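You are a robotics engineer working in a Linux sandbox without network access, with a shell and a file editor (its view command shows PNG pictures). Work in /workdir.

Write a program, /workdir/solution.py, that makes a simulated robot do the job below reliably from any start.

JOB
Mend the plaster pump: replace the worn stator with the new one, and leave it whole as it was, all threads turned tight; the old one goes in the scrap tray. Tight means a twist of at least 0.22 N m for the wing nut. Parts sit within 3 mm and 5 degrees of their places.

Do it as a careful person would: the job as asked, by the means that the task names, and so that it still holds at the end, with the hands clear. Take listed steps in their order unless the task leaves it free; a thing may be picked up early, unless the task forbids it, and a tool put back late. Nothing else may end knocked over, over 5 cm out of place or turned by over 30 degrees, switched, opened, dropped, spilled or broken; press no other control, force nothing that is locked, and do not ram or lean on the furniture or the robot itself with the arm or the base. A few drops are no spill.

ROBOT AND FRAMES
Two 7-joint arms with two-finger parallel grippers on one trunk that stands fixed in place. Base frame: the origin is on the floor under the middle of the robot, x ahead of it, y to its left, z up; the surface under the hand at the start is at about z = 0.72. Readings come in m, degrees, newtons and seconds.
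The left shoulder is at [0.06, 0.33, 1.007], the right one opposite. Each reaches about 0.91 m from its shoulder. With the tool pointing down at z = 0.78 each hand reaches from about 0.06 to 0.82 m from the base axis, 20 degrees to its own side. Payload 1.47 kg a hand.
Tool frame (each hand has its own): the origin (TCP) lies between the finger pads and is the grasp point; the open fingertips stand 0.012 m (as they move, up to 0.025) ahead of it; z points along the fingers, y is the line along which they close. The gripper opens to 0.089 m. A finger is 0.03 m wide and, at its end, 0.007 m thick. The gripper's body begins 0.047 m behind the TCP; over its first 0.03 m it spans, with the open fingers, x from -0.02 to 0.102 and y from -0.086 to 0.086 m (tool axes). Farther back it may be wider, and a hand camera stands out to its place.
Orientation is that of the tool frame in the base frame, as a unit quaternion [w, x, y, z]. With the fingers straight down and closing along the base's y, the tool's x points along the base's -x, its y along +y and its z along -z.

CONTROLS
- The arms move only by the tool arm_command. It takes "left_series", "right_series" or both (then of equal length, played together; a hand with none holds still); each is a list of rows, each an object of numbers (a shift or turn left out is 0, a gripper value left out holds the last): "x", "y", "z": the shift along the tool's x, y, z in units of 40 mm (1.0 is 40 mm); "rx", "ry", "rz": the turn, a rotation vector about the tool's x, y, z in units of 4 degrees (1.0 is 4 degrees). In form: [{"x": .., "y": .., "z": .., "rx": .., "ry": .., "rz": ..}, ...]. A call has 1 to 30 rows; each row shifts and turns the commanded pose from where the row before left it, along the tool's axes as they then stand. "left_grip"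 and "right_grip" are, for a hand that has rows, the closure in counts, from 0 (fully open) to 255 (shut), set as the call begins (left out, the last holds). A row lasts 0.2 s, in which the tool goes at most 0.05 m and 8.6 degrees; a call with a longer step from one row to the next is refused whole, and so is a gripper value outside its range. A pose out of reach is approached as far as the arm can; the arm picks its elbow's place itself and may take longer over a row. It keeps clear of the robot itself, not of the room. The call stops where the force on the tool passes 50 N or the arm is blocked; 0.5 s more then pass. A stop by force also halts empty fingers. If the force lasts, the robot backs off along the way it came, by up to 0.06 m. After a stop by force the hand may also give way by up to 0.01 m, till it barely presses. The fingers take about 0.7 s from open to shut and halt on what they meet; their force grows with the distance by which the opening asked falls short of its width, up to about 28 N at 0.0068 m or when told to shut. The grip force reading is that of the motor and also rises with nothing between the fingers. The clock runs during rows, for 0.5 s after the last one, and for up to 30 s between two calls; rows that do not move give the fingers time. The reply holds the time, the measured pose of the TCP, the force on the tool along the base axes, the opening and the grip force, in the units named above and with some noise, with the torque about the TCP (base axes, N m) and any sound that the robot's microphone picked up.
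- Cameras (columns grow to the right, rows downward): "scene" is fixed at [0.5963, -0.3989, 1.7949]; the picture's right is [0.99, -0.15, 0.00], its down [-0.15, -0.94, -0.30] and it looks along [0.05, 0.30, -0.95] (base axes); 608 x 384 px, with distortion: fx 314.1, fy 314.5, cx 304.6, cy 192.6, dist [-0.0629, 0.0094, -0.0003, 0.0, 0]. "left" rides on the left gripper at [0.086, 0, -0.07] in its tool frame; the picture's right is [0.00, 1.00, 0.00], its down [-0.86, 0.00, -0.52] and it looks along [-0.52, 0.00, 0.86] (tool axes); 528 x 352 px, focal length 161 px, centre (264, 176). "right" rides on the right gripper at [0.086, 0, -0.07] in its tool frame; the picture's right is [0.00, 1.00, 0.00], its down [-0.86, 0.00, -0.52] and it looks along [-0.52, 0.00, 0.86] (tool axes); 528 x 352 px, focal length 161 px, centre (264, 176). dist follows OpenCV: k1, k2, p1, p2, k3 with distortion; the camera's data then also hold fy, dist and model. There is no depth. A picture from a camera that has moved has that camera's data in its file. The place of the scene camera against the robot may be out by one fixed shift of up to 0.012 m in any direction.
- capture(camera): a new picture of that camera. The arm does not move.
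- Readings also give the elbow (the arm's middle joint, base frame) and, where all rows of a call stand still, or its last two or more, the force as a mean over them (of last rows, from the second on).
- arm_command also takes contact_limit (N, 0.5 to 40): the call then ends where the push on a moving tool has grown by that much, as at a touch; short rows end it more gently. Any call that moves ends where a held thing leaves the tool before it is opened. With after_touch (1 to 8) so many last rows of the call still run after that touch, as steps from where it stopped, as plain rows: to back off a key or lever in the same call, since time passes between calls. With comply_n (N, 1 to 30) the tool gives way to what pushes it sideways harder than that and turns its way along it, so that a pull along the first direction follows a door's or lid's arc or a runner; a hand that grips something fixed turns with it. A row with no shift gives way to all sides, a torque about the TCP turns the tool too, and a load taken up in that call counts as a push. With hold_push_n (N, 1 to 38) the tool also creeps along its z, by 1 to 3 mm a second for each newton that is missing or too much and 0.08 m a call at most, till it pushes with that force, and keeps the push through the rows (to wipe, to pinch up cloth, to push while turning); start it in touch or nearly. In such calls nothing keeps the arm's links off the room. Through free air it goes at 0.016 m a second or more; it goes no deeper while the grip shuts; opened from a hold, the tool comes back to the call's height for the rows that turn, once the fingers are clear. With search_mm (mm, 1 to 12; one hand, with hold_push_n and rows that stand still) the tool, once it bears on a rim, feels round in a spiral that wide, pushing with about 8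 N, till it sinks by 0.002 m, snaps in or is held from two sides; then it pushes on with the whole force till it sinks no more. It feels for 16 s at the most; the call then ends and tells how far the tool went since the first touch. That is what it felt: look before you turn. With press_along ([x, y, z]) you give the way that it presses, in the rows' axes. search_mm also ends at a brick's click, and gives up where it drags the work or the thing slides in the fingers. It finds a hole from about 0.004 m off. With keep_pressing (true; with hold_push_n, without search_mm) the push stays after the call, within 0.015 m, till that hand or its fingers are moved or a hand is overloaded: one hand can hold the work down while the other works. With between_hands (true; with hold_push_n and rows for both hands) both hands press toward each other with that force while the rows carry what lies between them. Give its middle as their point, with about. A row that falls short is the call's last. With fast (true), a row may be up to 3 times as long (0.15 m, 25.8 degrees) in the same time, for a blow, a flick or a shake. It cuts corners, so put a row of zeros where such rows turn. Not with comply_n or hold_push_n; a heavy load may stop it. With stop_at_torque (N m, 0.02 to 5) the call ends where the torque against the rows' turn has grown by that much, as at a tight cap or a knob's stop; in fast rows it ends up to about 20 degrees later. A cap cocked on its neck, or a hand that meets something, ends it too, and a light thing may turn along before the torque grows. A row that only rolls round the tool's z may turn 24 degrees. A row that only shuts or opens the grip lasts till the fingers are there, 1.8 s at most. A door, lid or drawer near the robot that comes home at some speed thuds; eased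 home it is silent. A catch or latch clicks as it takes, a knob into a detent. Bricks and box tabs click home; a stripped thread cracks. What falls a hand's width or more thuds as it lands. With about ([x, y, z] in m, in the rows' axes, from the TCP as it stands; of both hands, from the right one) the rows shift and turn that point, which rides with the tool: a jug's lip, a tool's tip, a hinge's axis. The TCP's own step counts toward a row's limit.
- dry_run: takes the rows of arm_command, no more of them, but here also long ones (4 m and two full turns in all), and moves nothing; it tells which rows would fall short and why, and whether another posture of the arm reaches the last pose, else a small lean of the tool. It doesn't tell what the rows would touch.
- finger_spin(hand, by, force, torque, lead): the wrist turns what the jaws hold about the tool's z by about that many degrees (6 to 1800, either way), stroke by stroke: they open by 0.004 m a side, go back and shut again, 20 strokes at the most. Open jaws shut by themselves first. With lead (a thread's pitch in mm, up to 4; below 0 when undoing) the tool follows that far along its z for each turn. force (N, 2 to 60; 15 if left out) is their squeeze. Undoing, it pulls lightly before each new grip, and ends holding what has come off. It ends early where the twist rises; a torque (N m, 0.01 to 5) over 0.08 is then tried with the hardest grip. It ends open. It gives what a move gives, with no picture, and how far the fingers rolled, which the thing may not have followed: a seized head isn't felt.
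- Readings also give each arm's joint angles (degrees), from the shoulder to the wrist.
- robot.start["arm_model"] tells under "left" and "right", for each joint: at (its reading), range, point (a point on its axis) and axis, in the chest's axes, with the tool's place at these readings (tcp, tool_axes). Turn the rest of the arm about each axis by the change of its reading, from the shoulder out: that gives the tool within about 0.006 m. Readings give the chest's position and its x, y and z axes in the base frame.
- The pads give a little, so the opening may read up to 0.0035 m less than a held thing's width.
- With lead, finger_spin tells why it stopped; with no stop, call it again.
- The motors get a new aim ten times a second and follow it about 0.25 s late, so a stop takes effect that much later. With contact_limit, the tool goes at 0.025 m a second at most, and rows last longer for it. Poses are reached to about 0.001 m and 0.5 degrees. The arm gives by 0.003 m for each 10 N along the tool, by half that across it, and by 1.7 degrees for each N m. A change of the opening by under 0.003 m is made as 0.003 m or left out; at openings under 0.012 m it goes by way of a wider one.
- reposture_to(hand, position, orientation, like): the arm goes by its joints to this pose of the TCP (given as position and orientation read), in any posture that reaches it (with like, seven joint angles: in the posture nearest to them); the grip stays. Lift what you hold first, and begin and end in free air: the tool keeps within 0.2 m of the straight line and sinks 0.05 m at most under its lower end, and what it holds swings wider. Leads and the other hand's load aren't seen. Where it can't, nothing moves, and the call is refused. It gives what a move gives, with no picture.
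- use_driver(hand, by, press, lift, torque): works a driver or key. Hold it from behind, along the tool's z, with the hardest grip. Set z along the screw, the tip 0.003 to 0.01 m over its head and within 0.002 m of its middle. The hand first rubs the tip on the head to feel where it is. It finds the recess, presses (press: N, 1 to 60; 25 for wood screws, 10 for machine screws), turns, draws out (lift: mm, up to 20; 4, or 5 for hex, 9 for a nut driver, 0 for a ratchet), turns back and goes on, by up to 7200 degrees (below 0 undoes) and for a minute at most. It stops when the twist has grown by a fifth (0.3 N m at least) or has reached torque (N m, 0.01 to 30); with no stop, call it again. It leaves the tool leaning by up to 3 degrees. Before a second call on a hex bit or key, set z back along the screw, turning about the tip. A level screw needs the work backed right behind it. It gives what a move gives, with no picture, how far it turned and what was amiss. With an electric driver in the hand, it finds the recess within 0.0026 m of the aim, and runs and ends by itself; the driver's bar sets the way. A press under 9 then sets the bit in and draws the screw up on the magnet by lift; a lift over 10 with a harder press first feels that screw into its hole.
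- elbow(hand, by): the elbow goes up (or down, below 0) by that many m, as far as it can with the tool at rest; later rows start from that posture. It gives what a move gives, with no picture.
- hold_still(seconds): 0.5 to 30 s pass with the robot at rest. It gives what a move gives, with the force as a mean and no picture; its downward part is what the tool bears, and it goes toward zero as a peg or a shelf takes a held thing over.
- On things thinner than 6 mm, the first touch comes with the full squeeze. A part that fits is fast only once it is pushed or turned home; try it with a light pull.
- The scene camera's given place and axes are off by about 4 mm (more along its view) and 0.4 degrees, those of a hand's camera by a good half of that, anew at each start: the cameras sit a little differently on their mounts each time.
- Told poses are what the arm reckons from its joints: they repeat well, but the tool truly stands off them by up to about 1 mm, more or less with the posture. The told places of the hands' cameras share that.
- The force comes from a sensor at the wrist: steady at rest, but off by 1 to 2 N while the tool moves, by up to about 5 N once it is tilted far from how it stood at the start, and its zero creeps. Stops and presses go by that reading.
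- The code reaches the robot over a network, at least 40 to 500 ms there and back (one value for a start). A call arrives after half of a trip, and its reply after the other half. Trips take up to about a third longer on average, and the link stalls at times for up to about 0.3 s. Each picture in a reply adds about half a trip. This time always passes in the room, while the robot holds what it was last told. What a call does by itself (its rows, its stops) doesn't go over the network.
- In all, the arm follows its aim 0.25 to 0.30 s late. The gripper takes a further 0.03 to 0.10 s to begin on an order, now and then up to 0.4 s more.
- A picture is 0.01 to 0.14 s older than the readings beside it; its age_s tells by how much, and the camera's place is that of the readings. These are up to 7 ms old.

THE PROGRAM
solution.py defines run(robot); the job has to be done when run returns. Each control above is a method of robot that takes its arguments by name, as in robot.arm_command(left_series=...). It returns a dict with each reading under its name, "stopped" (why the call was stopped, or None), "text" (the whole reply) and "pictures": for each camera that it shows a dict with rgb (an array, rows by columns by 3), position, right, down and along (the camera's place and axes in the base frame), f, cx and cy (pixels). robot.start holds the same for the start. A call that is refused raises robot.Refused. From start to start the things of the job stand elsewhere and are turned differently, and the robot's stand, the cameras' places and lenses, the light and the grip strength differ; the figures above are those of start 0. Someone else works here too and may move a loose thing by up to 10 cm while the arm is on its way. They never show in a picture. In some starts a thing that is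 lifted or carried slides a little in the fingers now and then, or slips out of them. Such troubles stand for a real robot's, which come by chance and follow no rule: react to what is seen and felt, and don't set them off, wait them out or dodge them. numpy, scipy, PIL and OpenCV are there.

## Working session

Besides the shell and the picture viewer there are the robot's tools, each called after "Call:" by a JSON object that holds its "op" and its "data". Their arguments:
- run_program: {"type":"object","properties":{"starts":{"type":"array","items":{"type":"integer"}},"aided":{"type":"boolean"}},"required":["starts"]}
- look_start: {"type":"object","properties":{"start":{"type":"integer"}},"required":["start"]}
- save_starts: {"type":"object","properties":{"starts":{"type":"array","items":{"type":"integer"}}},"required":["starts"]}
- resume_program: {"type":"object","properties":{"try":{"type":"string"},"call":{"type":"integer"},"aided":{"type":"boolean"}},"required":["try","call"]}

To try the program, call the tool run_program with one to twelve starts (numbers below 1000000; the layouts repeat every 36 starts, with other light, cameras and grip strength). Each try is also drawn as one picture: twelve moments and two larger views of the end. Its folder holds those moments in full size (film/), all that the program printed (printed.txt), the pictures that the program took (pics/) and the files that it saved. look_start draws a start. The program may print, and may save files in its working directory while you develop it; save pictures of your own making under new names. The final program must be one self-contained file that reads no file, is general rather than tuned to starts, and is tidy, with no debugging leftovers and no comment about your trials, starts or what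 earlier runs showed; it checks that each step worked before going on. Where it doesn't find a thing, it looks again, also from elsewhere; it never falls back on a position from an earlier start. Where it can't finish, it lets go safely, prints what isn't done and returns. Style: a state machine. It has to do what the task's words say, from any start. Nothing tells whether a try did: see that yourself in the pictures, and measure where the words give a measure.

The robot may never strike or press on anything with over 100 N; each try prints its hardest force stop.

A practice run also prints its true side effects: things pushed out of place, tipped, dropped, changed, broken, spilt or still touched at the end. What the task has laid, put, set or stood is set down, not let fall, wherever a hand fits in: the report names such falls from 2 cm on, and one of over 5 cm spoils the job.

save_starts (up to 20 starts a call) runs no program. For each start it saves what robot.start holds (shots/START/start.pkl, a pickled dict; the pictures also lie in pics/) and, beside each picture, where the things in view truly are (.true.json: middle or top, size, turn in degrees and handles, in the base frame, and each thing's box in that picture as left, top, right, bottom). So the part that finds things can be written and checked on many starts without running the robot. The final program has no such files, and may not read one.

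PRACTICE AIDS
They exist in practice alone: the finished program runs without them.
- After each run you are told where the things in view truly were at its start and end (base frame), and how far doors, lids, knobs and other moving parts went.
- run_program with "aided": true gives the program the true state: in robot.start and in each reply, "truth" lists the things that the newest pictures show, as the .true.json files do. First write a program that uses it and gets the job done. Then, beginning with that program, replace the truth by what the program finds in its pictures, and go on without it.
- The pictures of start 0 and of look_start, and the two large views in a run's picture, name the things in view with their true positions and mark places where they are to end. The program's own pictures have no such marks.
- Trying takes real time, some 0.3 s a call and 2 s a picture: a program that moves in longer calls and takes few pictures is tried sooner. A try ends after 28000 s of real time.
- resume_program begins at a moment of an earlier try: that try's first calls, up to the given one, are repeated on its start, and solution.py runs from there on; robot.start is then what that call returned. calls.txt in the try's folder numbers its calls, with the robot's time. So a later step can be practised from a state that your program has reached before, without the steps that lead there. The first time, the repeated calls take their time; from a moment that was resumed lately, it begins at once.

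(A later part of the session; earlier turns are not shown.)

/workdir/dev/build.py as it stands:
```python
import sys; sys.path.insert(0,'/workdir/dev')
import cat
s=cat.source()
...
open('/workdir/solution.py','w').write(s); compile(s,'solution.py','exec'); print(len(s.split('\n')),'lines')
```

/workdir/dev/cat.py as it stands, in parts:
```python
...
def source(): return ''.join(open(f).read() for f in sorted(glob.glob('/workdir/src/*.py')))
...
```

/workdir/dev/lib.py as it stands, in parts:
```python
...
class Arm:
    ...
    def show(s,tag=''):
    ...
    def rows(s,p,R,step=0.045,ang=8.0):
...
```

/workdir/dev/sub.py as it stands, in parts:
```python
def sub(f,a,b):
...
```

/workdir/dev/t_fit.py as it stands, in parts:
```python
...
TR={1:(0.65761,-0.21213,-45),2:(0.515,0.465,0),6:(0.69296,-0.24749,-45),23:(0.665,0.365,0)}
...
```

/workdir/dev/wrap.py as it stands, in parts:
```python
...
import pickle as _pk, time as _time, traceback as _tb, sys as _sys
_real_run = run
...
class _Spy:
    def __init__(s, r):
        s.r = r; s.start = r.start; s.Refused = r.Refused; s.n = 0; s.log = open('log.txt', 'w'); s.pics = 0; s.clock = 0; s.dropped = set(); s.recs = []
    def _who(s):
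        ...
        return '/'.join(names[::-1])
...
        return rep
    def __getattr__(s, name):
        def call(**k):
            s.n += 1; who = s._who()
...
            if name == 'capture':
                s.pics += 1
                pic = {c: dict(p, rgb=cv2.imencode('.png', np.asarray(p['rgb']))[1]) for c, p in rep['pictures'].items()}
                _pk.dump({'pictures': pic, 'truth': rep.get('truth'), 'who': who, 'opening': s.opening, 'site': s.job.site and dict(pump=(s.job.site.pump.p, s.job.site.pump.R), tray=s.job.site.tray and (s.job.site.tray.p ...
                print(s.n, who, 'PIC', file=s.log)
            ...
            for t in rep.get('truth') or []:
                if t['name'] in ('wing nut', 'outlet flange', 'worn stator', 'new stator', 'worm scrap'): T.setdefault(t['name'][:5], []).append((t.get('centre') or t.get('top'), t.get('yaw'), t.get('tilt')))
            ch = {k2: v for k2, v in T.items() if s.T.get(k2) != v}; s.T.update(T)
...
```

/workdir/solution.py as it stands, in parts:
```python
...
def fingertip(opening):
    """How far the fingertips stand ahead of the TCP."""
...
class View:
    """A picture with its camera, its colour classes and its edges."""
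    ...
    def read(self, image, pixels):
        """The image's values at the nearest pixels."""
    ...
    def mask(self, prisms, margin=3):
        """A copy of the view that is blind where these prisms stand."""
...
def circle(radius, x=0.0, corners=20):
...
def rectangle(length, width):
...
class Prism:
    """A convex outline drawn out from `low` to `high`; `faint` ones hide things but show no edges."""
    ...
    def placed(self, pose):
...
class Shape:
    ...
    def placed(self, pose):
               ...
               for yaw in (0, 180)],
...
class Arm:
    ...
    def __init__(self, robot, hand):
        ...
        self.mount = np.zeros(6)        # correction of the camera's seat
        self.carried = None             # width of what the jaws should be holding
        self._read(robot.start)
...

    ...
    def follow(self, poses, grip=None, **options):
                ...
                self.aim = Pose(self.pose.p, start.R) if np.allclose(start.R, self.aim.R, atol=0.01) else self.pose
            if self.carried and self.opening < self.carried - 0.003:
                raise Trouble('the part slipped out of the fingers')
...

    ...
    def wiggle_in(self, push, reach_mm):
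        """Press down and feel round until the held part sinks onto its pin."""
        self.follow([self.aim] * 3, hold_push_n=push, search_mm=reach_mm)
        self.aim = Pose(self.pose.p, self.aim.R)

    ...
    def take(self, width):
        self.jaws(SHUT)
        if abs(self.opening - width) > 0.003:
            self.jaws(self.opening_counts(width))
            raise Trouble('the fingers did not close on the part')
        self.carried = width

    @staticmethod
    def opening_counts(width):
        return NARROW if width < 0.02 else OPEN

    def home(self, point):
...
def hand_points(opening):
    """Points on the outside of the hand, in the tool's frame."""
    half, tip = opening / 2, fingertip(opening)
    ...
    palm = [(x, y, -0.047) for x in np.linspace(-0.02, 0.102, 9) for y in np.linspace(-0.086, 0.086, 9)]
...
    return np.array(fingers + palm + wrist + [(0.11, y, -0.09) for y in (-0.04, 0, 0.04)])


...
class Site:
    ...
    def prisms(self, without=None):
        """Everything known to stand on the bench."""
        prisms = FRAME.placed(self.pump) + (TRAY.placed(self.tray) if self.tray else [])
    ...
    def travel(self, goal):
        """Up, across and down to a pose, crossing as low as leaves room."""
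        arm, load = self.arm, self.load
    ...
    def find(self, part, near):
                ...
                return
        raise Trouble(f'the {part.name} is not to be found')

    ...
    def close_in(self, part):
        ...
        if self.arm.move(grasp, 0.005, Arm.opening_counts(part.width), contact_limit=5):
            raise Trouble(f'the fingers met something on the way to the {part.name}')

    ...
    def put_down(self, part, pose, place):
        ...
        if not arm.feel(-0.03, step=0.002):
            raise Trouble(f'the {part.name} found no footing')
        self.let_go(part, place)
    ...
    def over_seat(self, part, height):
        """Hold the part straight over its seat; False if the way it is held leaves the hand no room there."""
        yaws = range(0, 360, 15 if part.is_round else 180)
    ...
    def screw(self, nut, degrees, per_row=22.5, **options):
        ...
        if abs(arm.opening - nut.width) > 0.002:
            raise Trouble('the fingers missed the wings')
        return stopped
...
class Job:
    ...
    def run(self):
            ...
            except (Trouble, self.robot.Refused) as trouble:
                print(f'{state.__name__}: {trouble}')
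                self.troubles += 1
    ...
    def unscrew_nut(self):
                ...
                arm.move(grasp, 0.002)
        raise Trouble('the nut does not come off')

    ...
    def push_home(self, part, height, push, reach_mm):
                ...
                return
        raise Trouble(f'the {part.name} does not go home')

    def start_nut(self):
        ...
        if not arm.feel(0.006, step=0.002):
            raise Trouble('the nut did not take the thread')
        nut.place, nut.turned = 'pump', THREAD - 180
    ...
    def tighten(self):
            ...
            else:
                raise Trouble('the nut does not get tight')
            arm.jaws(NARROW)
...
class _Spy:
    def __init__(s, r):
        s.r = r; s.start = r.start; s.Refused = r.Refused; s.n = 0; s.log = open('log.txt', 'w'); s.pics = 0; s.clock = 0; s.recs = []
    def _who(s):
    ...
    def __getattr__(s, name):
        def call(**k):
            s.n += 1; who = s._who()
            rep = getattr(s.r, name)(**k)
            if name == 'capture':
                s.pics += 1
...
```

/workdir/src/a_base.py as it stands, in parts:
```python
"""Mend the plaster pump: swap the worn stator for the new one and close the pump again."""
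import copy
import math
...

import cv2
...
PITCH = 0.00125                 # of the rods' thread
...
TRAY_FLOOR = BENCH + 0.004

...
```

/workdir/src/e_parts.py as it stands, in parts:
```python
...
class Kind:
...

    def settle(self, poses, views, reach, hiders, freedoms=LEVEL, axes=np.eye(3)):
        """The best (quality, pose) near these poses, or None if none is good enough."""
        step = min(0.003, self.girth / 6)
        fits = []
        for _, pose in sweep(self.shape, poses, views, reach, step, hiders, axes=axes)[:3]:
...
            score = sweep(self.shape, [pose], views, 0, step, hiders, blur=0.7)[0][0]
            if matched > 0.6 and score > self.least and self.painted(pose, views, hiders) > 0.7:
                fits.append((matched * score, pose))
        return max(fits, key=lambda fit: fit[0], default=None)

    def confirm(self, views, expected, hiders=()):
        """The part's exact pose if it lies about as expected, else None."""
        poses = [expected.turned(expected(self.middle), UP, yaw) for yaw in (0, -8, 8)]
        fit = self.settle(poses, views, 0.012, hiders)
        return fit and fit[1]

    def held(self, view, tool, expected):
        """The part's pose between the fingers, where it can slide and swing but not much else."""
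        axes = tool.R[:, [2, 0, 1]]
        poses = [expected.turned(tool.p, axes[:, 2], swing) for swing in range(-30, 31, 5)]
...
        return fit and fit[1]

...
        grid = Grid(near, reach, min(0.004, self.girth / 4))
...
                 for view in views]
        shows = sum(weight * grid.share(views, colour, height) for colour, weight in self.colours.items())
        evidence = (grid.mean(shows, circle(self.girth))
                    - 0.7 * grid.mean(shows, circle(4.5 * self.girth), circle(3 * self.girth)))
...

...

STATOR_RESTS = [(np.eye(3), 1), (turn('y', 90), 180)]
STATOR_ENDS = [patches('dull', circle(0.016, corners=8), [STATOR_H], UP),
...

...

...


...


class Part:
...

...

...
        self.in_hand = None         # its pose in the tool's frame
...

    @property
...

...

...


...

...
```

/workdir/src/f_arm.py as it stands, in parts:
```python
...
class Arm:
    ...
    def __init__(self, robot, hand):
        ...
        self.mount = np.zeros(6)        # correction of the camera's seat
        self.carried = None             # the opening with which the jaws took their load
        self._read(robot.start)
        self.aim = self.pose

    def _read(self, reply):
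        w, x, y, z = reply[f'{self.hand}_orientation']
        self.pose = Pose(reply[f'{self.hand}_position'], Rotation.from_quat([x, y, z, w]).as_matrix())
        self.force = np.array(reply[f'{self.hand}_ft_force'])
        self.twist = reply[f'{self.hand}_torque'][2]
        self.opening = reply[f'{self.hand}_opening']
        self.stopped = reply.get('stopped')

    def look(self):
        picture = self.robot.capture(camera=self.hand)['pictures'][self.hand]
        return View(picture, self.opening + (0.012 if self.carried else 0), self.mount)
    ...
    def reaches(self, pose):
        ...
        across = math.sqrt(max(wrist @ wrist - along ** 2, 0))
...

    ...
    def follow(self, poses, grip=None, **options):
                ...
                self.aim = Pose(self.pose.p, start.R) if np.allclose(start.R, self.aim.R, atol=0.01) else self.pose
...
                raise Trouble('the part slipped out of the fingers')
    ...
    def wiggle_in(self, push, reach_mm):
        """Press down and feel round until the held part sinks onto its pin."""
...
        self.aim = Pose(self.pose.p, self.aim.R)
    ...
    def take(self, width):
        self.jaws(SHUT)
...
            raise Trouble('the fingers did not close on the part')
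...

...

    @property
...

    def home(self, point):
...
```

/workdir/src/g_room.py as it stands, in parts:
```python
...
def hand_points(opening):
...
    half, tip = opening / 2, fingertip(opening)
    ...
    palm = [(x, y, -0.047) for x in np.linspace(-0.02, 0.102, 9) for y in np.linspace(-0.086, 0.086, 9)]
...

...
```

```bash
cd /workdir; cp -r src /tmp/src_v1; python3 - <<'E'
import sys; sys.path.insert(0,'/workdir/dev')
from sub import sub
s=open('src/e_parts.py').read()
a=s.index("    def settle("); b=s.index("STATOR_RESTS =")
s=s[:a]+'''    def settle(self, poses, views, reach, hiders, freedoms=LEVEL, axes=np.eye(3)):
        """The best (quality, pose) near these poses, or None if none is good enough."""
        step = min(0.003, self.girth / 6)
        fits = []
        for _, pose in sweep(self.shape, poses, views, reach, step, hiders, axes=axes)[:3]:
            pose, matched = refine(self.shape, pose, views, freedoms, hiders, axes=axes)
            score = sweep(self.shape, [pose], views, 0, step, hiders, blur=0.7)[0][0]
            if matched > 0.6 and score > self.least and self.painted(pose, views, hiders) > 0.7:
                fits.append((matched * score, pose))
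        return max(fits, key=lambda fit: fit[0], default=None)

    def confirm(self, views, expected, hiders=()):
        """The part's exact pose if it lies about as expected, else None."""
        poses = [expected.turned(expected(self.middle), UP, yaw) for yaw in (0, -8, 8)]
        fit = self.settle(poses, views, 0.012, hiders)
        return fit and fit[1]

    def held(self, view, tool, expected):
        """The part's pose between the fingers, where it can slide and swing but not much else."""
        axes = tool.R[:, [2, 0, 1]]
        poses = [expected.turned(tool.p, axes[:, 2], swing) for swing in range(-30, 31, 5)]
        fit = self.settle(poses, [view], 0.024, (), (0, 1, 2, 5), axes)
        return fit and fit[1]

    def spots(self, views, near, reach, level, hiders):
        """Places on a level where the part's colours show."""
        grid = Grid(near, reach, min(0.004, self.girth / 4))
        height = level + min(self.middle[2], 0.03)
        views = [view.mask([prism for prism in hiders if prism.corners[:, 2].max() > level + 0.012], 1)
                 for view in views]
        shows = sum(weight * grid.share(views, colour, height) for colour, weight in self.colours.items())
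        evidence = (grid.mean(shows, circle(self.girth))
                    - 0.7 * grid.mean(shows, circle(4.5 * self.girth), circle(3 * self.girth)))
        return [at_height(grid.xy[index], level) for _, index in grid.peaks(evidence, 6, 0.08, 2 * self.girth)]

    def search(self, views, spots, hiders, guesses=()):
        """The part's pose at one of these spots, however it lies, or near one of the guesses; else None."""
        fits = [self.settle([Pose.upright(spot, spot[2], yaw) * rest
                             for rest, period in self.rests for yaw in np.arange(0, period, 12)],
                            views, 1.3 * self.girth, hiders, FREE) for spot in spots]
        fits = [fit for fit in fits if fit and fit[1](self.shape.corners)[:, 2].min() > BENCH - 0.005
                and all(prism.distance(fit[1](self.shape.corners)).min() > -0.004 for prism in hiders)]
        fits += [self.settle(poses, views, self.girth, hiders, FREE) for poses in guesses]
        best = max(filter(None, fits), key=lambda fit: fit[0], default=None)
        return best and best[1]


'''+s[b:]
s=s.rstrip('\n')+'''


# ---------------------------------------------------------------- the parts and how to take them

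Grasp = namedtuple('Grasp', 'tool width bonus')
FLIP = Pose(UP * STATOR_H, turn('x', 180))      # a stator is the same either way up


def off_floor(tool, width, floor):
    """The tool pose, raised if need be so that the fingertips clear the floor."""
    tips = tool([(x, y, fingertip(width)) for x in (-0.015, 0.015) for y in (-width / 2, width / 2)])
    return tool.lifted(max(0.0, floor + 0.0015 - tips[:, 2].min()))


class Part:
    """A loose part: where it is and how it is held."""

    leans = ()                      # tilts about its x from which it falls upright

    def __init__(self, name, kind, seat, place='pump'):
        self.name, self.kind, self.seat = name, kind, seat
        self.place = place          # 'pump', 'bench', 'tray', 'hand' or 'astray'
        self.pose = seat            # where it is, or was last
        self.in_hand = None         # its pose in the tool's frame
        self.scrap = False

    @property
    def stands(self):
        return self.pose.R[2, 2] > math.cos(math.radians(8))

    def floor(self, pose):
        return max(BENCH, pose(self.kind.shape.corners)[:, 2].min())

    def hold(self, tool):
        self.in_hand, self.place = tool.inverse() * self.pose, 'hand'


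class Nut(Part):
    GRIP = 0.038                    # TCP over the underside, with the fingertips just above the hub
    leans = (27, -27)

    def __init__(self, seat):
        super().__init__('wing nut', WING_NUT, seat)
        self.turned = 0.0           # degrees up from its seat
        self.tight = False

    def grasps(self, pose):
        """By the wings' faces if it stands; else by the hub or the wing tips, leaning so as to right it."""
        upright = pose.R[2, 2] > 0.95
        grasps = [Grasp(tool_pose(pose(UP * self.GRIP), pose.yaw + heading), WING_THICKNESS, 0.02)
                  for heading in (0, 180) if upright]
        if self.place == 'pump':
            return grasps
        for heading, width, height in ((0, 0.02, 0.007), (90, 0.039, 0.0155), (180, 0.02, 0.007), (270, 0.039, 0.0155)):
            for pitch in (-30, -15, 0, 20, 40):
                tool = tool_pose(pose(UP * height), pose.yaw + heading, pitch)
                tool = tool * Pose((0.009 * np.sign(pitch), 0, 0.005 - fingertip(width)))
                rights = not upright and pitch == -30 and width > 0.03 and tool.R[:2, 0] @ pose.R[:2, 2] > 0
                grasps.append(Grasp(off_floor(tool, width, self.floor(pose)), width, 0.03 * rights))
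        return grasps


class Flange(Part):
    GRIP = 0.023

    def grasps(self, pose):
        """By the plate's long edges."""
        return [Grasp(off_floor(pose * tool_pose(UP * self.GRIP, heading, pitch), PLATE_WIDTH, self.floor(pose)),
                      PLATE_WIDTH, 0.01 * (pitch == 0)) for heading in (0, 180) for pitch in (0, -15, 15, 30)]


class Stator(Part):
    GRIP = 0.085

    def grasps(self, pose):
        """By its top if it stands; else by its middle, or by an end, leaning so as to right it."""
        width = 2 * STATOR_R
        if pose.lean < 30:
            return [Grasp(pose * tool_pose(UP * self.GRIP, heading, pitch), width, 0.0)
                    for pitch in (0, 15, 30, 45) for heading in range(0, 360, 15)]
        ways = [(0.05, 0, pitch, 0.0) for pitch in (-20, 0, 20, 40)]
        if not self.scrap:
            ways += [(0.078, 0, -30, 0.03), (0.078, 180, 50, 0.025)]
        return [Grasp(off_floor(tool_pose(end(UP * height), bearing(end.R[:, 2]) + heading, pitch), width,
                                self.floor(pose)), width, bonus)
                for end in (pose, pose * FLIP) for height, heading, pitch, bonus in ways]

    def hold(self, tool):
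        self.pose = min(self.pose, self.pose * FLIP, key=lambda pose: np.linalg.norm(pose(UP * STATOR_H) - tool.p))
        super().hold(tool)


'''
open('src/e_parts.py','w').write(s)
sub('a_base.py',"import math\n","import math\nfrom collections import namedtuple\n")
sub('f_arm.py',"""        return (math.hypot(along, across - 0.076) < 0.642 and apart(wrist, (0, 0)) > 0.18
                and abs(self.roll_of(pose)) < 145)""","""        roll = abs(self.roll_of(pose))
        return (math.hypot(along, across - 0.076) < 0.642 and apart(wrist, (0, 0)) > 0.18 and pose.R[2, 2] < -0.35
                and (roll < 145 - pose.lean / 2 if pose.lean < 56 else 55 < roll < 105))""")
sub('f_arm.py',"self.follow([self.aim] * 3, hold_push_n=push, search_mm=reach_mm)","self.follow([self.aim] * 3, hold_push_n=push, search_mm=reach_mm, press_along=(-self.aim.R[2]).tolist())")
sub('f_arm.py',"""        if abs(self.opening - width) > 0.003:
            self.jaws(self.opening_counts(width))
            raise Trouble('the fingers did not close on the part')
        self.carried = width

    @staticmethod
    def opening_counts(width):
        return NARROW if width < 0.02 else OPEN
""","""        if abs(self.opening - width) > 0.35 * width:
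            raise Trouble('the fingers did not close on the part')
        self.carried = self.opening

    def release(self):
        self.jaws(NARROW if self.opening < 0.043 else OPEN)

    @property
    def lost_hold(self):
        return bool(self.carried) and self.opening < 0.5 * self.carried
""")
sub('f_arm.py',"if self.carried and self.opening < self.carried - 0.003:","if self.lost_hold:")
sub('f_arm.py',"# width of what the jaws should be holding","# the opening with which the jaws took their load")
s=open('src/g_room.py').read()
s=s.replace('''    """Points on the outside of the hand, in the tool's frame."""''','''    """Points on the fingers and on the rest of the hand, in the tool's frame."""''')
s=s.replace('''    wrist = [(x, y, z) for x, y in circle(0.055, corners=8) for z in (-0.08, -0.14, -0.2)]
    return np.array(fingers + palm + wrist + [(0.11, y, -0.09) for y in (-0.04, 0, 0.04)])''','''    wrist = [(x, y, z) for radius, z in ((0.05, -0.08), (0.055, -0.12), (0.06, -0.17), (0.075, -0.22), (0.075, -0.28))
             for x, y in circle(radius, corners=10)]
    return np.array(fingers), np.array(palm + wrist + [(0.11, y, -0.09) for y in (-0.04, 0, 0.04)])''')
open('src/g_room.py','w').write(s)
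E
rm src/h_job.py
cat > src/h_site.py <<'E'
# ---------------------------------------------------------------- handling

class Site:
    """The bench with the pump and its parts, and the arm's ways of finding and moving them."""

    HOVER = 0.06

    def __init__(self, arm, pump):
        self.arm, self.pump = arm, pump
        self.tray = self.bench = None
        self.nuts = [Nut(pump * Pose((x, 0, NUT_SEAT - BENCH))) for x in (-ROD_X, ROD_X)]
        self.flange = Flange('flange', OUTLET_FLANGE, pump.lifted(FLANGE_SEAT - BENCH))
        self.worn = Stator('worn stator', WORN_STATOR, pump.lifted(STATOR_SEAT - BENCH))
        self.worn.scrap = True
        self.new = Stator('new stator', NEW_STATOR, self.worn.seat, 'astray')
        self.parts = self.nuts + [self.flange, self.worn, self.new]
        self.failed = []            # tool poses that were tried in vain

    def at(self, place):
        return next((part for part in self.parts if part.place == place), None)

    def prisms(self, without=None):
        """Everything known to stand on the bench."""
        prisms = FRAME.placed(self.pump) + (TRAY.placed(self.tray) if self.tray else [])
        for part in self.parts:
            if part is not without and part.place not in ('hand', 'astray'):
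                prisms += part.kind.shape.placed(part.pose)
        return prisms

    def in_tray(self, part):
        middle = self.tray.inverse()(part.pose(part.kind.middle))
        return abs(middle[:2]).max() < 0.06 and middle[2] < 0.06

    # -- planning

    def rate(self, tools, opening, part):
        """For each tool pose, the room that the hand has on its way down to it, and a merit to choose by."""
        room, merit = np.full((2, len(tools)), -np.inf)
        usable = [i for i, tool in enumerate(tools)
                  if self.arm.reaches(tool) and self.arm.reaches(Pose(at_height(tool.p, 0.98), tool.R))]
        if usable:
            tools, prisms = [tools[i] for i in usable], self.prisms(part)
            fingers, body = (np.array([tool(points) for tool in tools]) for points in hand_points(opening))
            rooms = [self.bench.room(points + UP * height, prisms) + slack
                     for points, slack in ((fingers, 0.006), (body, 0)) for height in (0, 0.04, 0.08)]
            room[usable] = np.min(rooms + [body[..., 2].min(1) - BENCH], axis=0)
            repeats = [sum(apart(tool.p, other.p) < 0.015 and np.trace(tool.R.T @ other.R) > 2.95
                           for other in self.failed) for tool in tools]
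            merit[usable] = (np.minimum(room[usable], 0.02) + 8 * np.minimum(room[usable] - 0.004, 0)
                             - [0.0003 * tool.lean + 0.00003 * abs(self.arm.roll_of(tool)) + 0.02 * count
                                for tool, count in zip(tools, repeats)])
        return room, merit

    @staticmethod
    def opening_for(part):
        return NARROW_OPENING if isinstance(part, Nut) else FULL_OPENING

    def best_grasp(self, part, pose):
        grasps = part.grasps(pose)
        room, merit = self.rate([grasp.tool for grasp in grasps], self.opening_for(part), part)
        index = np.argmax(merit + [grasp.bonus for grasp in grasps])
        return grasps[index] if room[index] > -0.015 else None

    def rest_for(self, part):
        """How to set the held part down: upright, or nearly, if the wrist can lean that far; else as it lay."""
        for lean in () if part.scrap else (0,) + part.leans:
            tool = turn('x', lean) @ part.in_hand.R.T
            if tool[2, 2] < -0.38 and tool[2, 0] > -0.7 + 0.15 * isinstance(part, Nut):
                return resting(part.kind.shape, turn('x', lean)), True
        return resting(part.kind.shape, part.pose.R), False

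    def parking(self, part, rest, upright):
        """A pose for the held part on bare bench near the pump, with room to put it down and take it again."""
        steps = np.arange(-0.3, 0.31, 0.025)
        spots = self.pump(np.array([(x, y, 0) for x in steps for y in steps]))
        spots = [spot for spot in spots[self.bench.footing(spots) > 0.04]
                 if apart(spot, self.arm.shoulder) < 0.66 and apart(spot, self.tray.p) > 0.1]
        poses = [Pose.upright(spot, BENCH, yaw) * rest for spot in spots for yaw in range(0, 360, 30)]
        body = body_points(part.kind.shape)
        points = np.array([pose(body) for pose in poses])
        room, footing = self.bench.room(points, self.prisms()), self.bench.footing(points).min(1)
        keep = np.flatnonzero((room > 0.015) & (footing > 0.015))
        others = [other.pose.p for other in self.parts if other.place == 'bench']
        hand_room, merit = self.rate([poses[i] * part.in_hand.inverse() for i in keep], self.opening_for(part), part)
        merit += [0.5 * room[i] + 0.2 * min(footing[i], 0.09) - 0.08 * apart(poses[i].p, self.pump.p)
                  + 0.15 * min([0.09] + [apart(poses[i].p, other) for other in others]) for i in keep]
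        for index in np.argsort(-merit)[:200]:
            pose = poses[keep[index]]
            grasp = None if upright else self.best_grasp(part, pose)
            if hand_room[index] > 0 and (upright or part.scrap or grasp and grasp.bonus > 0):
                return pose
        raise Trouble(f'there is no room to put the {part.name} down')

    def travel(self, goal):
        """Up, across and down to a pose, crossing as low as leaves room."""
        arm, load, prisms = self.arm, self.at('hand'), self.prisms()
        start = arm.aim
        points = hand = np.concatenate(hand_points(arm.opening))
        if load:
            points = np.r_[hand, load.in_hand(body_points(load.kind.shape))]
        height = max(start.p[2], goal.p[2])
        short = apart(start.p, goal.p) < 0.015 and np.trace(start.R.T @ goal.R) > 2.9
        while True:
            ends = [Pose(at_height(pose.p, height), pose.R) for pose in (start, goal)]
            swept = np.array([pose(points) for pose in ends[:1] + arm.path(*ends, step=0.015)])
            if short or height > 1.1 or (swept[:, :len(hand), 2].min() > BENCH + STATOR_H + 0.015
                                         and self.bench.room(swept, prisms).min() > 0.018):
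                break
            height += 0.01
        step = 0.03 if load else 0.045
        arm.follow(arm.path(start, ends[0], step) + [ends[0]] + arm.path(*ends, step) + [ends[1]]
                   + arm.path(ends[1], goal, step))
        arm.align(goal)

    # -- looking

    def scan(self, point):
        """Three views all round from over a point, or from as near to it as the arm gets."""
        arm = self.arm
        distance = apart(point, arm.shoulder)
        spot = at_height(arm.shoulder + (point - arm.shoulder) * np.clip(distance, 0.25, 0.66) / distance, 0.97)
        way = -1 if arm.roll_of(arm.aim) > 0 else 1
        self.travel(tool_pose(spot, arm.azimuth(spot) - 120 * way))
        arm.jaws(OPEN)
        views = [arm.look()]
        for _ in range(2):
            arm.roll(120 * way)
            views.append(arm.look())
        return views

    def search(self, part, views, near, reach):
        """The part's pose in these views: on the bench, on the flange, or on or over its own seat."""
        kind, prisms = part.kind, self.prisms(part)
        spots = kind.spots(views, near, reach, BENCH, prisms)
        seats = [part.seat]
        if isinstance(part, Nut):
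            spots += [spot for spot in kind.spots(views, self.pump.p, 0.08, NUT_SEAT, prisms)
                      if np.all(abs(self.pump.inverse()(spot)[:2]) < (0.08, 0.04))]
            seats = []
        guesses = [[seat.lifted(height) for height in np.arange(0, 0.031, 0.006)] for seat in seats]
        return kind.search(views, spots, prisms, guesses)

    def find(self, part):
        """Look for a part from over its last place, then from all round the pump."""
        lookouts = [part.pose.p] + list(self.pump([(0, -0.2, 0), (-0.2, 0, 0), (0.2, 0, 0), (0, 0.1, 0),
                                                   (0.3, -0.25, 0), (-0.25, -0.25, 0)]))
        for point in lookouts:
            pose = self.search(part, self.scan(point), point, 0.45)
            if pose and apart(pose.p, point) > 0.15:
                pose = self.search(part, self.scan(pose.p), pose.p, 0.1)
            if pose:
                part.pose = pose
                return
        raise Trouble(f'the {part.name} is not to be found')

    def measure_load(self):
        """See how the held part sits between the fingers now; a nut is hidden by them."""
        arm, part = self.arm, self.at('hand')
        if not isinstance(part, Nut):
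            pose = part.kind.held(arm.look(), arm.pose, arm.pose * part.in_hand)
            if pose:
                part.in_hand = arm.pose.inverse() * pose

    # -- moving parts

    def close_in(self, part):
        """Lower the open fingers round a part, after a last look at a loose one; gives the grasp."""
        arm, grasp = self.arm, self.best_grasp(part, part.pose)
        if not grasp:
            raise Trouble(f'the hand cannot get at the {part.name}')
        tool = grasp.tool
        self.failed.append(tool)
        self.travel(tool.lifted(self.HOVER))
        if part.place != 'pump':
            seen = part.kind.confirm([arm.look()], part.pose, self.prisms(part))
            if not seen:
                part.place = 'astray'
                raise Trouble(f'the {part.name} is not where it was')
            if isinstance(part, Stator) and part.pose.lean < 30:
                seen = Pose(seen.p, part.pose.R)
            tool, part.pose = seen * part.pose.inverse() * tool, seen
            arm.align(tool.lifted(self.HOVER))
        if arm.move(tool, 0.005, NARROW if isinstance(part, Nut) else OPEN, contact_limit=5):
            if arm.pose.p[2] > tool.p[2] + 0.003:
                raise Trouble(f'the fingers met something on the way to the {part.name}')
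            arm.move(arm.aim.lifted(0.002))
        self.failed.pop()
        return grasp

    def pick(self, part):
        """Take a part and raise it a little."""
        self.arm.take(self.close_in(part).width)
        part.hold(self.arm.pose)
        if part is self.flange and self.worn.place == 'pump' and apart(part.pose.p, part.seat.p) < 0.002:
            self.measure_load()
            part.seat = self.arm.pose * part.in_hand
        if self.arm.feel(0.03, 15, 0.005):
            raise Trouble(f'the {part.name} does not come free')

    def let_go(self, part, pose, place):
        """Open the fingers where the part now stands and draw the hand up."""
        self.arm.release()
        part.pose, part.place = pose, place
        self.arm.move(self.arm.aim.lifted(self.HOVER), 0.02)

    def put_down(self, part, pose, place):
        """Carry the held part over a pose and lower it until it bears."""
        arm = self.arm
        self.failed.append(pose * part.in_hand.inverse())
        self.travel(pose.lifted(0.045) * part.in_hand.inverse())
        self.measure_load()
        tool = pose * part.in_hand.inverse()
        arm.align(tool.lifted(0.025))
        if not arm.feel(-0.035, step=0.002) or arm.pose.p[2] > tool.p[2] + 0.016:
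            raise Trouble(f'the {part.name} found no footing')
        self.failed.pop()
        self.let_go(part, pose, place)

    def park(self, part):
        rest, upright = self.rest_for(part)
        pose = self.parking(part, rest, upright)
        self.put_down(part, pose, 'bench' if upright else 'astray')
        if upright:
            part.pose = Pose.upright(pose.p, BENCH, pose.yaw)

    def over_seat(self, part, height):
        """Hold the part straight over its seat; False if the way it is held leaves the hand no room there."""
        yaws = range(0, 360, 15 if isinstance(part, Stator) else 180)
        seats = [part.seat * Pose((0, 0, 0), turn('z', yaw)) for yaw in yaws]
        for spare in (0.012, 0.0):
            self.measure_load()
            tools = [seat * part.in_hand.inverse() for seat in seats]
            room, merit = self.rate(tools, FULL_OPENING, part)
            index = np.argmax(merit) if spare else index
            if room[index] < 0.002 or tools[index].lean > 35:
                return False
            self.travel(tools[index].lifted(height + spare))
        return True

    def push_home(self, part, height, push, reach_mm):
        """Lower the held part from `height` onto its seat, feeling round wherever it catches, and let go."""
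        arm = self.arm
        home = arm.pose.p[2] - height
        for attempt in range(6):
            if attempt % 2:
                arm.wiggle_in(push, reach_mm)
            elif not arm.feel(home - 0.008 - arm.aim.p[2], push, 0.004):
                break
            if abs(arm.pose.p[2] - home) < 0.002:
                return self.let_go(part, part.seat, 'pump')
        raise Trouble(f'the {part.name} does not go home')

    def screw(self, nut, degrees, per_row=22.5, **options):
        """One stroke of up to half a turn, after a fresh grip if the wrist needs it. True if a stop ended it."""
        arm = self.arm
        roll, way = arm.roll_of(arm.aim), math.copysign(1, degrees)
        arm.carried = None
        if way * roll > 45:
            arm.roll(-180 * way, grip=NARROW)
            roll -= 180 * way
        degrees = way * min(abs(degrees), 100 - way * roll)
        before = heading_of(arm.aim)
        stopped = arm.roll(degrees, PITCH * degrees / 360, SHUT, per_row, **options)
        if abs(arm.opening - WING_THICKNESS) > 0.0025:
            nut.place = 'astray'
            raise Trouble('the fingers missed the wings')
        nut.turned += degrees + wrap(heading_of(arm.aim) - before - degrees)
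        nut.pose = Pose.upright(nut.seat.p, NUT_SEAT + PITCH * min(nut.turned, THREAD) / 360, heading_of(arm.aim))
        return stopped


E
cat > src/i_job.py <<'E'
# ---------------------------------------------------------------- the job

class Job:
    """The state machine: each state does one step, checks it and returns the next state."""

    SNUG, TIGHT = 0.12, 0.32        # N m
    MOST_TROUBLES = 20

    def __init__(self, robot):
        self.robot = robot
        self.arms = {hand: Arm(robot, hand) for hand in ('left', 'right')}
        self.arm = self.site = None
        self.views = [View(picture, None if camera == 'scene' else FULL_OPENING)
                      for camera, picture in robot.start['pictures'].items()]

    def run(self):
        state, troubles = self.find_pump, 0
        while state:
            try:
                state = state()
            except (Trouble, self.robot.Refused) as trouble:
                print(f'{state.__name__}: {trouble}')
                troubles += 1
                if state == self.give_up:
                    return
                state = self.recover if troubles < self.MOST_TROUBLES else self.give_up

    # -- getting to know the place

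    def overview(self, arm, point):
        """Three views all round from high over a point."""
        spot = arm.shoulder + (point - arm.shoulder) * min(1.0, 0.56 / apart(point, arm.shoulder))
        arm.home(at_height(spot, 1.07))
        views = [arm.look()]
        for degrees in (-120, 240):
            arm.roll(degrees)
            views.append(arm.look())
        return views

    def find_pump(self):
        for guess in pump_candidates(self.views):
            arm, idle = (self.arms[hand] for hand in ('left', 'right')[::1 if guess.p[1] > 0 else -1])
            idle.stow()
            views = self.overview(arm, guess.p)
            pump = fit_pump(views, guess, arm.mount)
            if pump:
                self.arm, self.views, self.site = arm, views, Site(arm, pump)
                return self.survey
            arm.mount[:] = 0
        for arm in self.arms.values():
            arm.stow()
        self.views = [View(self.robot.capture(camera='scene')['pictures']['scene'])]
        for arm in self.arms.values():
            self.views += self.overview(arm, np.array([0.55, 0.3 * arm.side, BENCH]))
            arm.stow()
        raise Trouble('the pump was not found')

    def survey(self):
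        """Close views of the pump: its exact pose, its wings, and what stands round it."""
        arm, rough = self.arm, self.site.pump
        arm.move(tool_pose(at_height(rough.p, 0.955), arm.azimuth(rough.p) + 120))
        close = [arm.look()]
        for _ in range(2):
            arm.roll(-120)
            close.append(arm.look())
        views = self.views + close
        pump = refine(PUMP, rough, views, mount=arm.mount, reaches=(4, 3, 2.5, 2, 1.5, 1.5))[0]
        site = self.site = Site(arm, pump)
        for nut in site.nuts:
            poses = [nut.seat * Pose((0, 0, 0), turn('z', yaw)) for yaw in range(0, 180, 10)]
            nut.pose = refine(NUT, sweep(NUT, poses, close, 0, 1, site.prisms(nut))[0][1], close, (5,))[0]
        site.tray = find_tray([view.mask(site.prisms()) for view in views], pump.p, 0.35)
        pose = NEW_STATOR.search(views, NEW_STATOR.spots(views, pump.p, 0.35, BENCH, site.prisms()), site.prisms())
        if pose and pose.lean < 8:
            site.new.pose, site.new.place = Pose.upright(pose(NEW_STATOR.middle), BENCH), 'bench'
        floor = [Prism(rectangle(0.15, 0.16), 0, 0.035, site.tray)] if site.tray else []
        site.bench = Bench(views, pump.p, site.prisms() + floor)
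        return self.choose

    def choose(self):
        """The next step, from where the parts are."""
        site = self.site
        if not site.tray:
            return self.locate_tray
        if site.at('astray'):
            return self.retrieve
        if site.worn.place == 'pump':
            if any(nut.place == 'pump' for nut in site.nuts):
                return self.unscrew_nut
            if site.flange.place == 'pump':
                return self.lift_flange
        if site.worn.place != 'tray':
            return self.scrap_stator
        if site.new.place != 'pump':
            return self.fit_stator
        if site.flange.place != 'pump':
            return self.fit_flange
        if any(nut.place == 'pump' and nut.turned > 360 for nut in site.nuts):
            return self.run_nut_down
        if any(nut.place != 'pump' for nut in site.nuts):
            return self.start_nut
        if not all(nut.tight for nut in site.nuts):
            return self.tighten
        return self.inspect

    def locate_tray(self):
        site = self.site
        for point in site.pump([(-0.2, 0, 0), (0, -0.2, 0), (0.2, 0, 0)]):
            site.tray = find_tray([view.mask(site.prisms()) for view in site.scan(point)], point, 0.35)
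            if site.tray:
                return self.choose
        raise Trouble('the scrap tray is not to be found')

    # -- taking the pump apart

    def unscrew_nut(self):
        site, arm = self.site, self.arm
        nut = next(nut for nut in site.nuts if nut.place == 'pump')
        site.close_in(nut)
        limit = nut.turned + 2 * THREAD
        while nut.turned < limit:
            site.screw(nut, 180, 8 if nut.turned < 45 else 22.5)
            if nut.turned > THREAD:
                grasp, arm.carried = arm.aim, arm.opening
                nut.hold(arm.pose)
                if not arm.feel(0.012, step=0.002):
                    site.park(nut)
                    return self.choose
                nut.place = 'pump'
                arm.move(grasp, 0.002)
        raise Trouble('the nut does not come off')

    def lift_flange(self):
        self.site.pick(self.site.flange)
        self.site.park(self.site.flange)
        return self.choose

    def scrap_stator(self):
        site, arm, worn = self.site, self.arm, self.site.worn
        site.pick(worn)
        rest = site.rest_for(worn)[0]
        for _ in range(3):
            spots = [site.tray((x, y, 0)) for x in (-0.018, 0, 0.018) for y in (-0.018, 0, 0.018)]
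            poses = [Pose.upright(spot, TRAY_FLOOR, yaw) * rest for spot in spots for yaw in range(0, 360, 15)]
            merit = site.rate([pose * worn.in_hand.inverse() for pose in poses], FULL_OPENING, worn)[1]
            pose = poses[np.argmax(merit - [0.3 * apart(pose(worn.kind.middle), site.tray.p) for pose in poses])]
            site.travel(pose.lifted(0.1) * worn.in_hand.inverse())
            view = arm.look().mask(FRAME.placed(site.pump) + STATOR.placed(arm.pose * worn.in_hand))
            tray = find_tray([view], site.tray.p, 0.15)
            if not tray or apart(tray.p, site.tray.p) < 0.02:
                break
            site.tray = tray
        site.put_down(worn, pose, 'tray')
        if not WORN_STATOR.confirm([arm.look()], pose, site.prisms(worn)):
            worn.pose = site.search(worn, site.scan(pose.p), pose.p, 0.3) or pose
            worn.place = 'tray' if site.in_tray(worn) else 'bench'
        return self.choose

    # -- putting it together

    def fit(self, part, height, push, reach_mm):
        self.site.pick(part)
        if self.site.over_seat(part, height):
            self.site.push_home(part, height, push, reach_mm)
        else:
            self.site.park(part)
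        return self.choose

    def fit_stator(self):
        return self.fit(self.site.new, 0.105, 8, 5)

    def fit_flange(self):
        return self.fit(self.site.flange, 0.035, 6, 3)

    def start_nut(self):
        """Set a nut on its rod, give it half a turn and pull to feel that the thread has it."""
        site, arm = self.site, self.arm
        nut = next(nut for nut in site.nuts if nut.place != 'pump')
        site.pick(nut)
        if arm.carried > 2 * WING_THICKNESS:
            site.park(nut)
            return self.choose
        rod = at_height(nut.seat.p, ROD_TOP)
        site.travel(tool_pose(rod + UP * (nut.GRIP + 0.022), arm.azimuth(rod) + 90))
        arm.feel(-0.017, 3)
        arm.wiggle_in(6, 4)
        arm.roll(-180, -PITCH / 2, per_row=8, axis=rod)
        if not arm.feel(0.006, step=0.002):
            raise Trouble('the nut did not take the thread')
        nut.turned = THREAD - 180
        site.let_go(nut, Pose.upright(rod, NUT_SEAT + PITCH * nut.turned / 360, heading_of(arm.aim)), 'pump')
        return self.choose

    def run_nut_down(self):
        """The first nut goes down to its old height, so that the flange stays level; the second till it bears."""
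        site, arm = self.site, self.arm
        nut = next(nut for nut in site.nuts if nut.place == 'pump' and nut.turned > 360)
        end = -THREAD / 2 if all(other.place == 'pump' for other in site.nuts) else 1
        site.close_in(nut)
        snags = 0
        while nut.turned > end:
            if site.screw(nut, -180, 22.5 if nut.turned > 500 else 8, stop_at_torque=self.SNUG):
                snags += 1
                if nut.turned < 360:
                    break
                if snags > 4:
                    raise Trouble('the nut runs stiffly')
        site.let_go(nut, nut.pose, 'pump')
        return self.choose

    def tighten(self):
        """Both nuts in turn, twice, since each one's pull bears on the other."""
        site, arm = self.site, self.arm
        for nut in site.nuts + site.nuts:
            site.close_in(nut)
            zero = arm.twist
            for _ in range(12):
                if site.screw(nut, -50, 2, stop_at_torque=self.TIGHT - 0.04):
                    break
            for _ in range(15):
                site.screw(nut, -3)
                arm.follow([arm.aim] * 2)
                if abs(arm.twist - zero) > self.TIGHT:
                    break
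            else:
                raise Trouble('the nut does not get tight')
            print(f'nut tightened to {abs(arm.twist - zero):.2f} N m')
            site.let_go(nut, nut.pose, 'pump')
        for nut in site.nuts:
            nut.tight = True
        return self.choose

    def inspect(self):
        site = self.site
        views = site.scan(site.pump.p)
        for part in site.nuts + [site.flange]:
            fit = part.kind.settle([part.pose], views, 0.003, site.prisms(part), (0, 1, 2, 5))
            if not fit or np.linalg.norm(fit[1].p - part.seat.p) > 0.003:
                print(f'the {part.name} was felt to be home, but the pictures do not confirm it')
        self.arm.stow()
        print('the pump is mended')
        return None

    # -- when things go wrong

    def recover(self):
        """Get the hand free and empty."""
        if not self.site or not self.site.bench:
            return self.find_pump
        site, arm = self.site, self.arm
        part = site.at('hand')
        if part and not arm.lost_hold:
            arm.feel(0.04, 15, 0.005)
            site.park(part)
            return self.choose
        if part:
            part.pose, part.place = arm.pose * part.in_hand, 'astray'
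        arm.release()
        arm.move(arm.aim.lifted(0.04), 0.02)
        return self.choose

    def retrieve(self):
        """Find a part that was dropped or moved; unless it can be used as it lies, stand it on the bench."""
        site = self.site
        part = site.at('astray')
        site.find(part)
        opening = site.worn.place == 'pump'
        if isinstance(part, Nut) and part.stands and apart(part.pose.p, part.seat.p) < 0.003 and opening:
            part.place = 'pump'
        elif part.scrap or part.stands and (part.pose.p[2] < BENCH + 0.003 or not opening):
            part.place = 'bench'
        else:
            site.pick(part)
            site.park(part)
        return self.choose

    def give_up(self):
        site, arm = self.site, self.arm
        if not site:
            print('not done: the pump was not found')
            return None
        steps = [('worn stator in the tray', site.worn.place == 'tray'), ('new stator fitted', site.new.place == 'pump'),
                 ('flange on', site.flange.place == 'pump'), ('nuts tight', all(nut.tight for nut in site.nuts))]
        print('not done:', ', '.join(step for step, done in steps if not done))
        if site.at('hand') and not arm.lost_hold:
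            arm.feel(BENCH - arm.aim.p[2], step=0.005)
        arm.release()
        arm.move(Pose(at_height(arm.aim.p, 1.0), arm.aim.R), 0.02)
        return None


def run(robot):
    Job(robot).run()
E
python3 - <<'E'
import sys; sys.path.insert(0,'/workdir/dev')
from sub import sub
sub('a_base.py',"TRAY_FLOOR =","THREAD = 6 * 360                # degrees from a nut's seat to the end of the thread\nTRAY_FLOOR =")
sub('f_arm.py',"""        self.aim = self.pose


""","""        self.aim = self.pose

    def stow(self):
        \"\"\"Draw the hand back, clear of the bench and of the other arm.\"\"\"
        if self.aim.p[2] < 1.05:
            self.move(Pose(at_height(self.aim.p + 0.25 * (self.shoulder - self.aim.p), 1.08), self.aim.R))
        self.home(np.array([0.3, 0.36 * self.side, 1.2]))


""")
s=open('/workdir/dev/wrap.py').read()
s=s.replace("""            rep = getattr(s.r, name)(**k)
""","""            rep = s.inject(name, k, who) or getattr(s.r, name)(**k)
""")
s=s.replace("""    def __getattr__(s, name):""","""    def inject(s, name, k, who):
        site = s.job.site
        if not DROP or name != 'arm_command' or not who.endswith('travel') or not site or not site.at('hand') or 'retrieve' in who: return
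        key = [x for x in k if x.endswith('_series')][0]; rows = k[key]; part = site.at('hand'); tag = (id(part), site.worn.place == 'tray')
        if len(rows) < 9 or tag in s.dropped or len(s.dropped) >= MAXDROP: return
        rng = np.random.default_rng(int(abs(site.pump.p[0]) * 1e7) % 100000 + s.n)
        if rng.random() > DROP.get(part.name, 0): return
        s.dropped.add(tag); cut = int(rng.integers(2, len(rows) - 2)); g = key[:-6] + 'grip'
        wob = dict(ry=float(rng.uniform(-2, 2)), rx=float(rng.uniform(-1, 1)))
        s.r.arm_command(**{key: rows[:cut] + [wob]})
        s.r.arm_command(**{key: rows[cut:cut + 2], g: 0 if s.opening > 0.03 else 150})
        s.r.arm_command(**{key: [dict(z=-0.3, ry=-wob['ry'], rx=-wob['rx'])]})
        rep = s.r.arm_command(**{key: [{}] * 2, g: 255}); rep = dict(rep, stopped='INJECTED DROP'); print('inject', part.name, cut, len(rows))
        return rep
    def __getattr__(s, name):""")
s=s.replace("s.clock = 0; s.recs","s.clock = 0; s.dropped = set(); s.recs")
s=s.replace("_real_run = run\n","_real_run = run\nDROP = __DROP__; MAXDROP = 4\n")
s=s.replace("'opening': s.opening,","'opening': s.opening, 'site': s.job.site and dict(pump=(s.job.site.pump.p, s.job.site.pump.R), tray=s.job.site.tray and (s.job.site.tray.p, s.job.site.tray.R), parts=[(p.place, p.pose.p, p.pose.R, p.in_hand and (p.in_hand.p, p.in_hand.R)) for p in s.job.site.parts]),")
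open('/workdir/dev/wrap.py','w').write(s)
open('/workdir/dev/build.py','w').write('''import sys; sys.path.insert(0,'/workdir/dev')
import cat
s=cat.source()
if len(sys.argv)>1: s+=open('/workdir/dev/wrap.py').read().replace('__DROP__',sys.argv[2] if len(sys.argv)>2 else '{}')
open('/workdir/solution.py','w').write(s); compile(s,'solution.py','exec'); print(len(s.split('\\n')),'lines')
''')
E
cat > dev/t_room.py <<'E'
from rl import *
from truth import truth
class R: pass
for st,t in list(TR.items())[:3]:
    V=[pk(f'runs/015_start{st}/{n}.pkl') for n in ['s1','s2','s0','c0','c1','c2']]; m=np.zeros(6); P=S.fit_pump(V,S.Pose.upright(t,0.72,t[2]),m)
    r=R(); r.start=pickle.load(open(f'shots/{st}/start.pkl','rb')); arm=S.Arm(r,'left' if t[1]>0 else 'right'); site=S.Site(arm,P)
    site.tray=S.find_tray([v.mask(site.prisms()) for v in V],P.p,0.35); t0=time.time(); p=S.NEW_STATOR.search(V,S.NEW_STATOR.spots(V,P.p,0.35,0.72,site.prisms()),site.prisms()); print(st,p.p,p.lean,time.time()-t0)
    site.new.pose=S.Pose.upright(p.p,0.72); site.new.place='bench'
    b=site.bench=S.Bench(V,P.p,site.prisms()+[S.Prism(S.rectangle(0.15,0.16),0,0.035,site.tray)])
    def do(part,tag=''):
        t0=time.time(); g=site.best_grasp(part,part.pose)
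        if not g: print(tag,'no grasp'); return
        part.hold(g.tool); rest,up=site.rest_for(part); p=site.parking(part,rest,up); tool=p*part.in_hand.inverse()
        print(tag,part.name,'w %.3f b %.3f lean %.0f roll %.0f'%(g.width,g.bonus,g.tool.lean,arm.roll_of(g.tool)),'->',up,np.round(P.inverse()(p.p),3),'lean %.0f roll %.0f %.1fs'%(tool.lean,arm.roll_of(tool),time.time()-t0)); part.pose=p; part.place='bench'
    for part in site.nuts+[site.flange]: do(part)
    if st==2: continue
    for part,kind in ((site.nuts[0],S.WING_NUT),(site.new,S.NEW_STATOR)):
        for yaw in (0,70,140,210,280):
            part.pose=S.Pose.upright(P((0.0,-0.12,0) if kind is S.WING_NUT else (0.15,0.08,0)),0.72,yaw)*kind.rests[1][0]; part.place='astray'; do(part,yaw)
E
cd /workdir; python3 dev/t_room.py
```

```text
1 [ 0.84378052 -0.1519469   0.72155739] 0.3653138560255099 5.364393711090088
 wing nut w 0.004 b 0.020 lean 0 roll -61 -> True [ 0.05  -0.125  0.   ] lean 0 roll -89 1.0s
 wing nut w 0.004 b 0.020 lean 0 roll -52 -> True [ 0.15  -0.075  0.   ] lean 0 roll -26 0.9s
 flange w 0.062 b 0.010 lean 0 roll -56 -> True [-0.075 -0.175  0.   ] lean 0 roll -6 0.7s
0 wing nut w 0.039 b 0.000 lean 0 roll -93 -> False [ 0.065 -0.122  0.014] lean 0 roll -57 1.0s
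70 wing nut w 0.020 b 0.000 lean 0 roll -114 -> False [ 0.065 -0.124  0.014] lean 0 roll -138 1.0s
140 wing nut w 0.039 b 0.000 lean 0 roll -134 -> False [ 0.074 -0.14   0.014] lean 0 roll 55 0.9s
210 wing nut w 0.039 b 0.000 lean 0 roll -64 -> False [ 0.072 -0.14   0.014] lean 0 roll 65 0.9s
280 wing nut w 0.039 b 0.000 lean 40 roll 6 -> False [ 0.071 -0.116  0.014] lean 40 roll 73 0.8s
0 new stator w 0.050 b 0.000 lean 20 roll -5 -> False [ 0.102 -0.213  0.025] lean 20 roll -17 0.5s
70 new stator w 0.050 b 0.025 lean 50 roll 67 -> True [ 0.025 -0.225  0.   ] lean 40 roll 7 0.6s
140 new stator w 0.050 b 0.000 lean 40 roll -45 -> False [ 0.1   -0.204  0.025] lean 40 roll -27 0.6s
210 new stator w 0.050 b 0.025 lean 50 roll 26 -> True [ 0.025 -0.225  0.   ] lean 40 roll 7 0.6s
280 no grasp
2 [0.50078483 0.31829833 0.72076308] 0.11765821206434919 4.948568105697632
 wing nut w 0.004 b 0.020 lean 0 roll -19 -> True [ 0.1   -0.125  0.   ] lean 0 roll -31 0.9s
 wing nut w 0.004 b 0.020 lean 0 roll -15 -> True [0.15 0.   0.  ] lean 0 roll -12 0.9s
 flange w 0.062 b 0.010 lean 0 roll -16 -> True [ 0.125 -0.225  0.   ] lean 0 roll 9 0.5s
6 [ 0.79306334 -0.18964542  0.72018131] 0.45343300394993696 4.7283570766448975
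 wing nut w 0.004 b 0.020 lean 0 roll -57 -> True [ 0.05  -0.125  0.   ] lean 0 roll -86 0.8s
 wing nut w 0.004 b 0.020 lean 0 roll -49 -> True [-0.05  -0.125  0.   ] lean 0 roll -124 0.8s
 flange w 0.062 b 0.010 lean 0 roll -53 -> True [ 0.125 -0.175  0.   ] lean 0 roll 12 0.4s
0 wing nut w 0.039 b 0.000 lean 0 roll -90 -> False [ 0.035 -0.153  0.014] lean 0 roll 124 0.7s
70 wing nut w 0.020 b 0.000 lean 0 roll -110 -> False [ 0.008 -0.181  0.014] lean 0 roll 15 0.8s
140 wing nut w 0.020 b 0.000 lean 0 roll -40 -> False [-0.019 -0.208  0.014] lean 0 roll -5 0.8s
210 wing nut w 0.039 b 0.030 lean 30 roll 120 -> True [-0.03  -0.224  0.004] lean 64 roll -55 0.4s
280 wing nut w 0.020 b 0.000 lean 0 roll -80 -> False [-0.133 -0.169  0.014] lean 0 roll 3 0.8s
0 new stator w 0.050 b 0.000 lean 40 roll -3 -> False [-0.035 -0.215  0.025] lean 40 roll -79 0.4s
70 no grasp
140 new stator w 0.050 b 0.000 lean 40 roll -43 -> False [-0.    -0.221  0.025] lean 40 roll -35 0.4s
210 new stator w 0.050 b 0.025 lean 50 roll 28 -> True [-0.05  -0.225  0.   ] lean 40 roll 5 0.5s
280 no grasp
```

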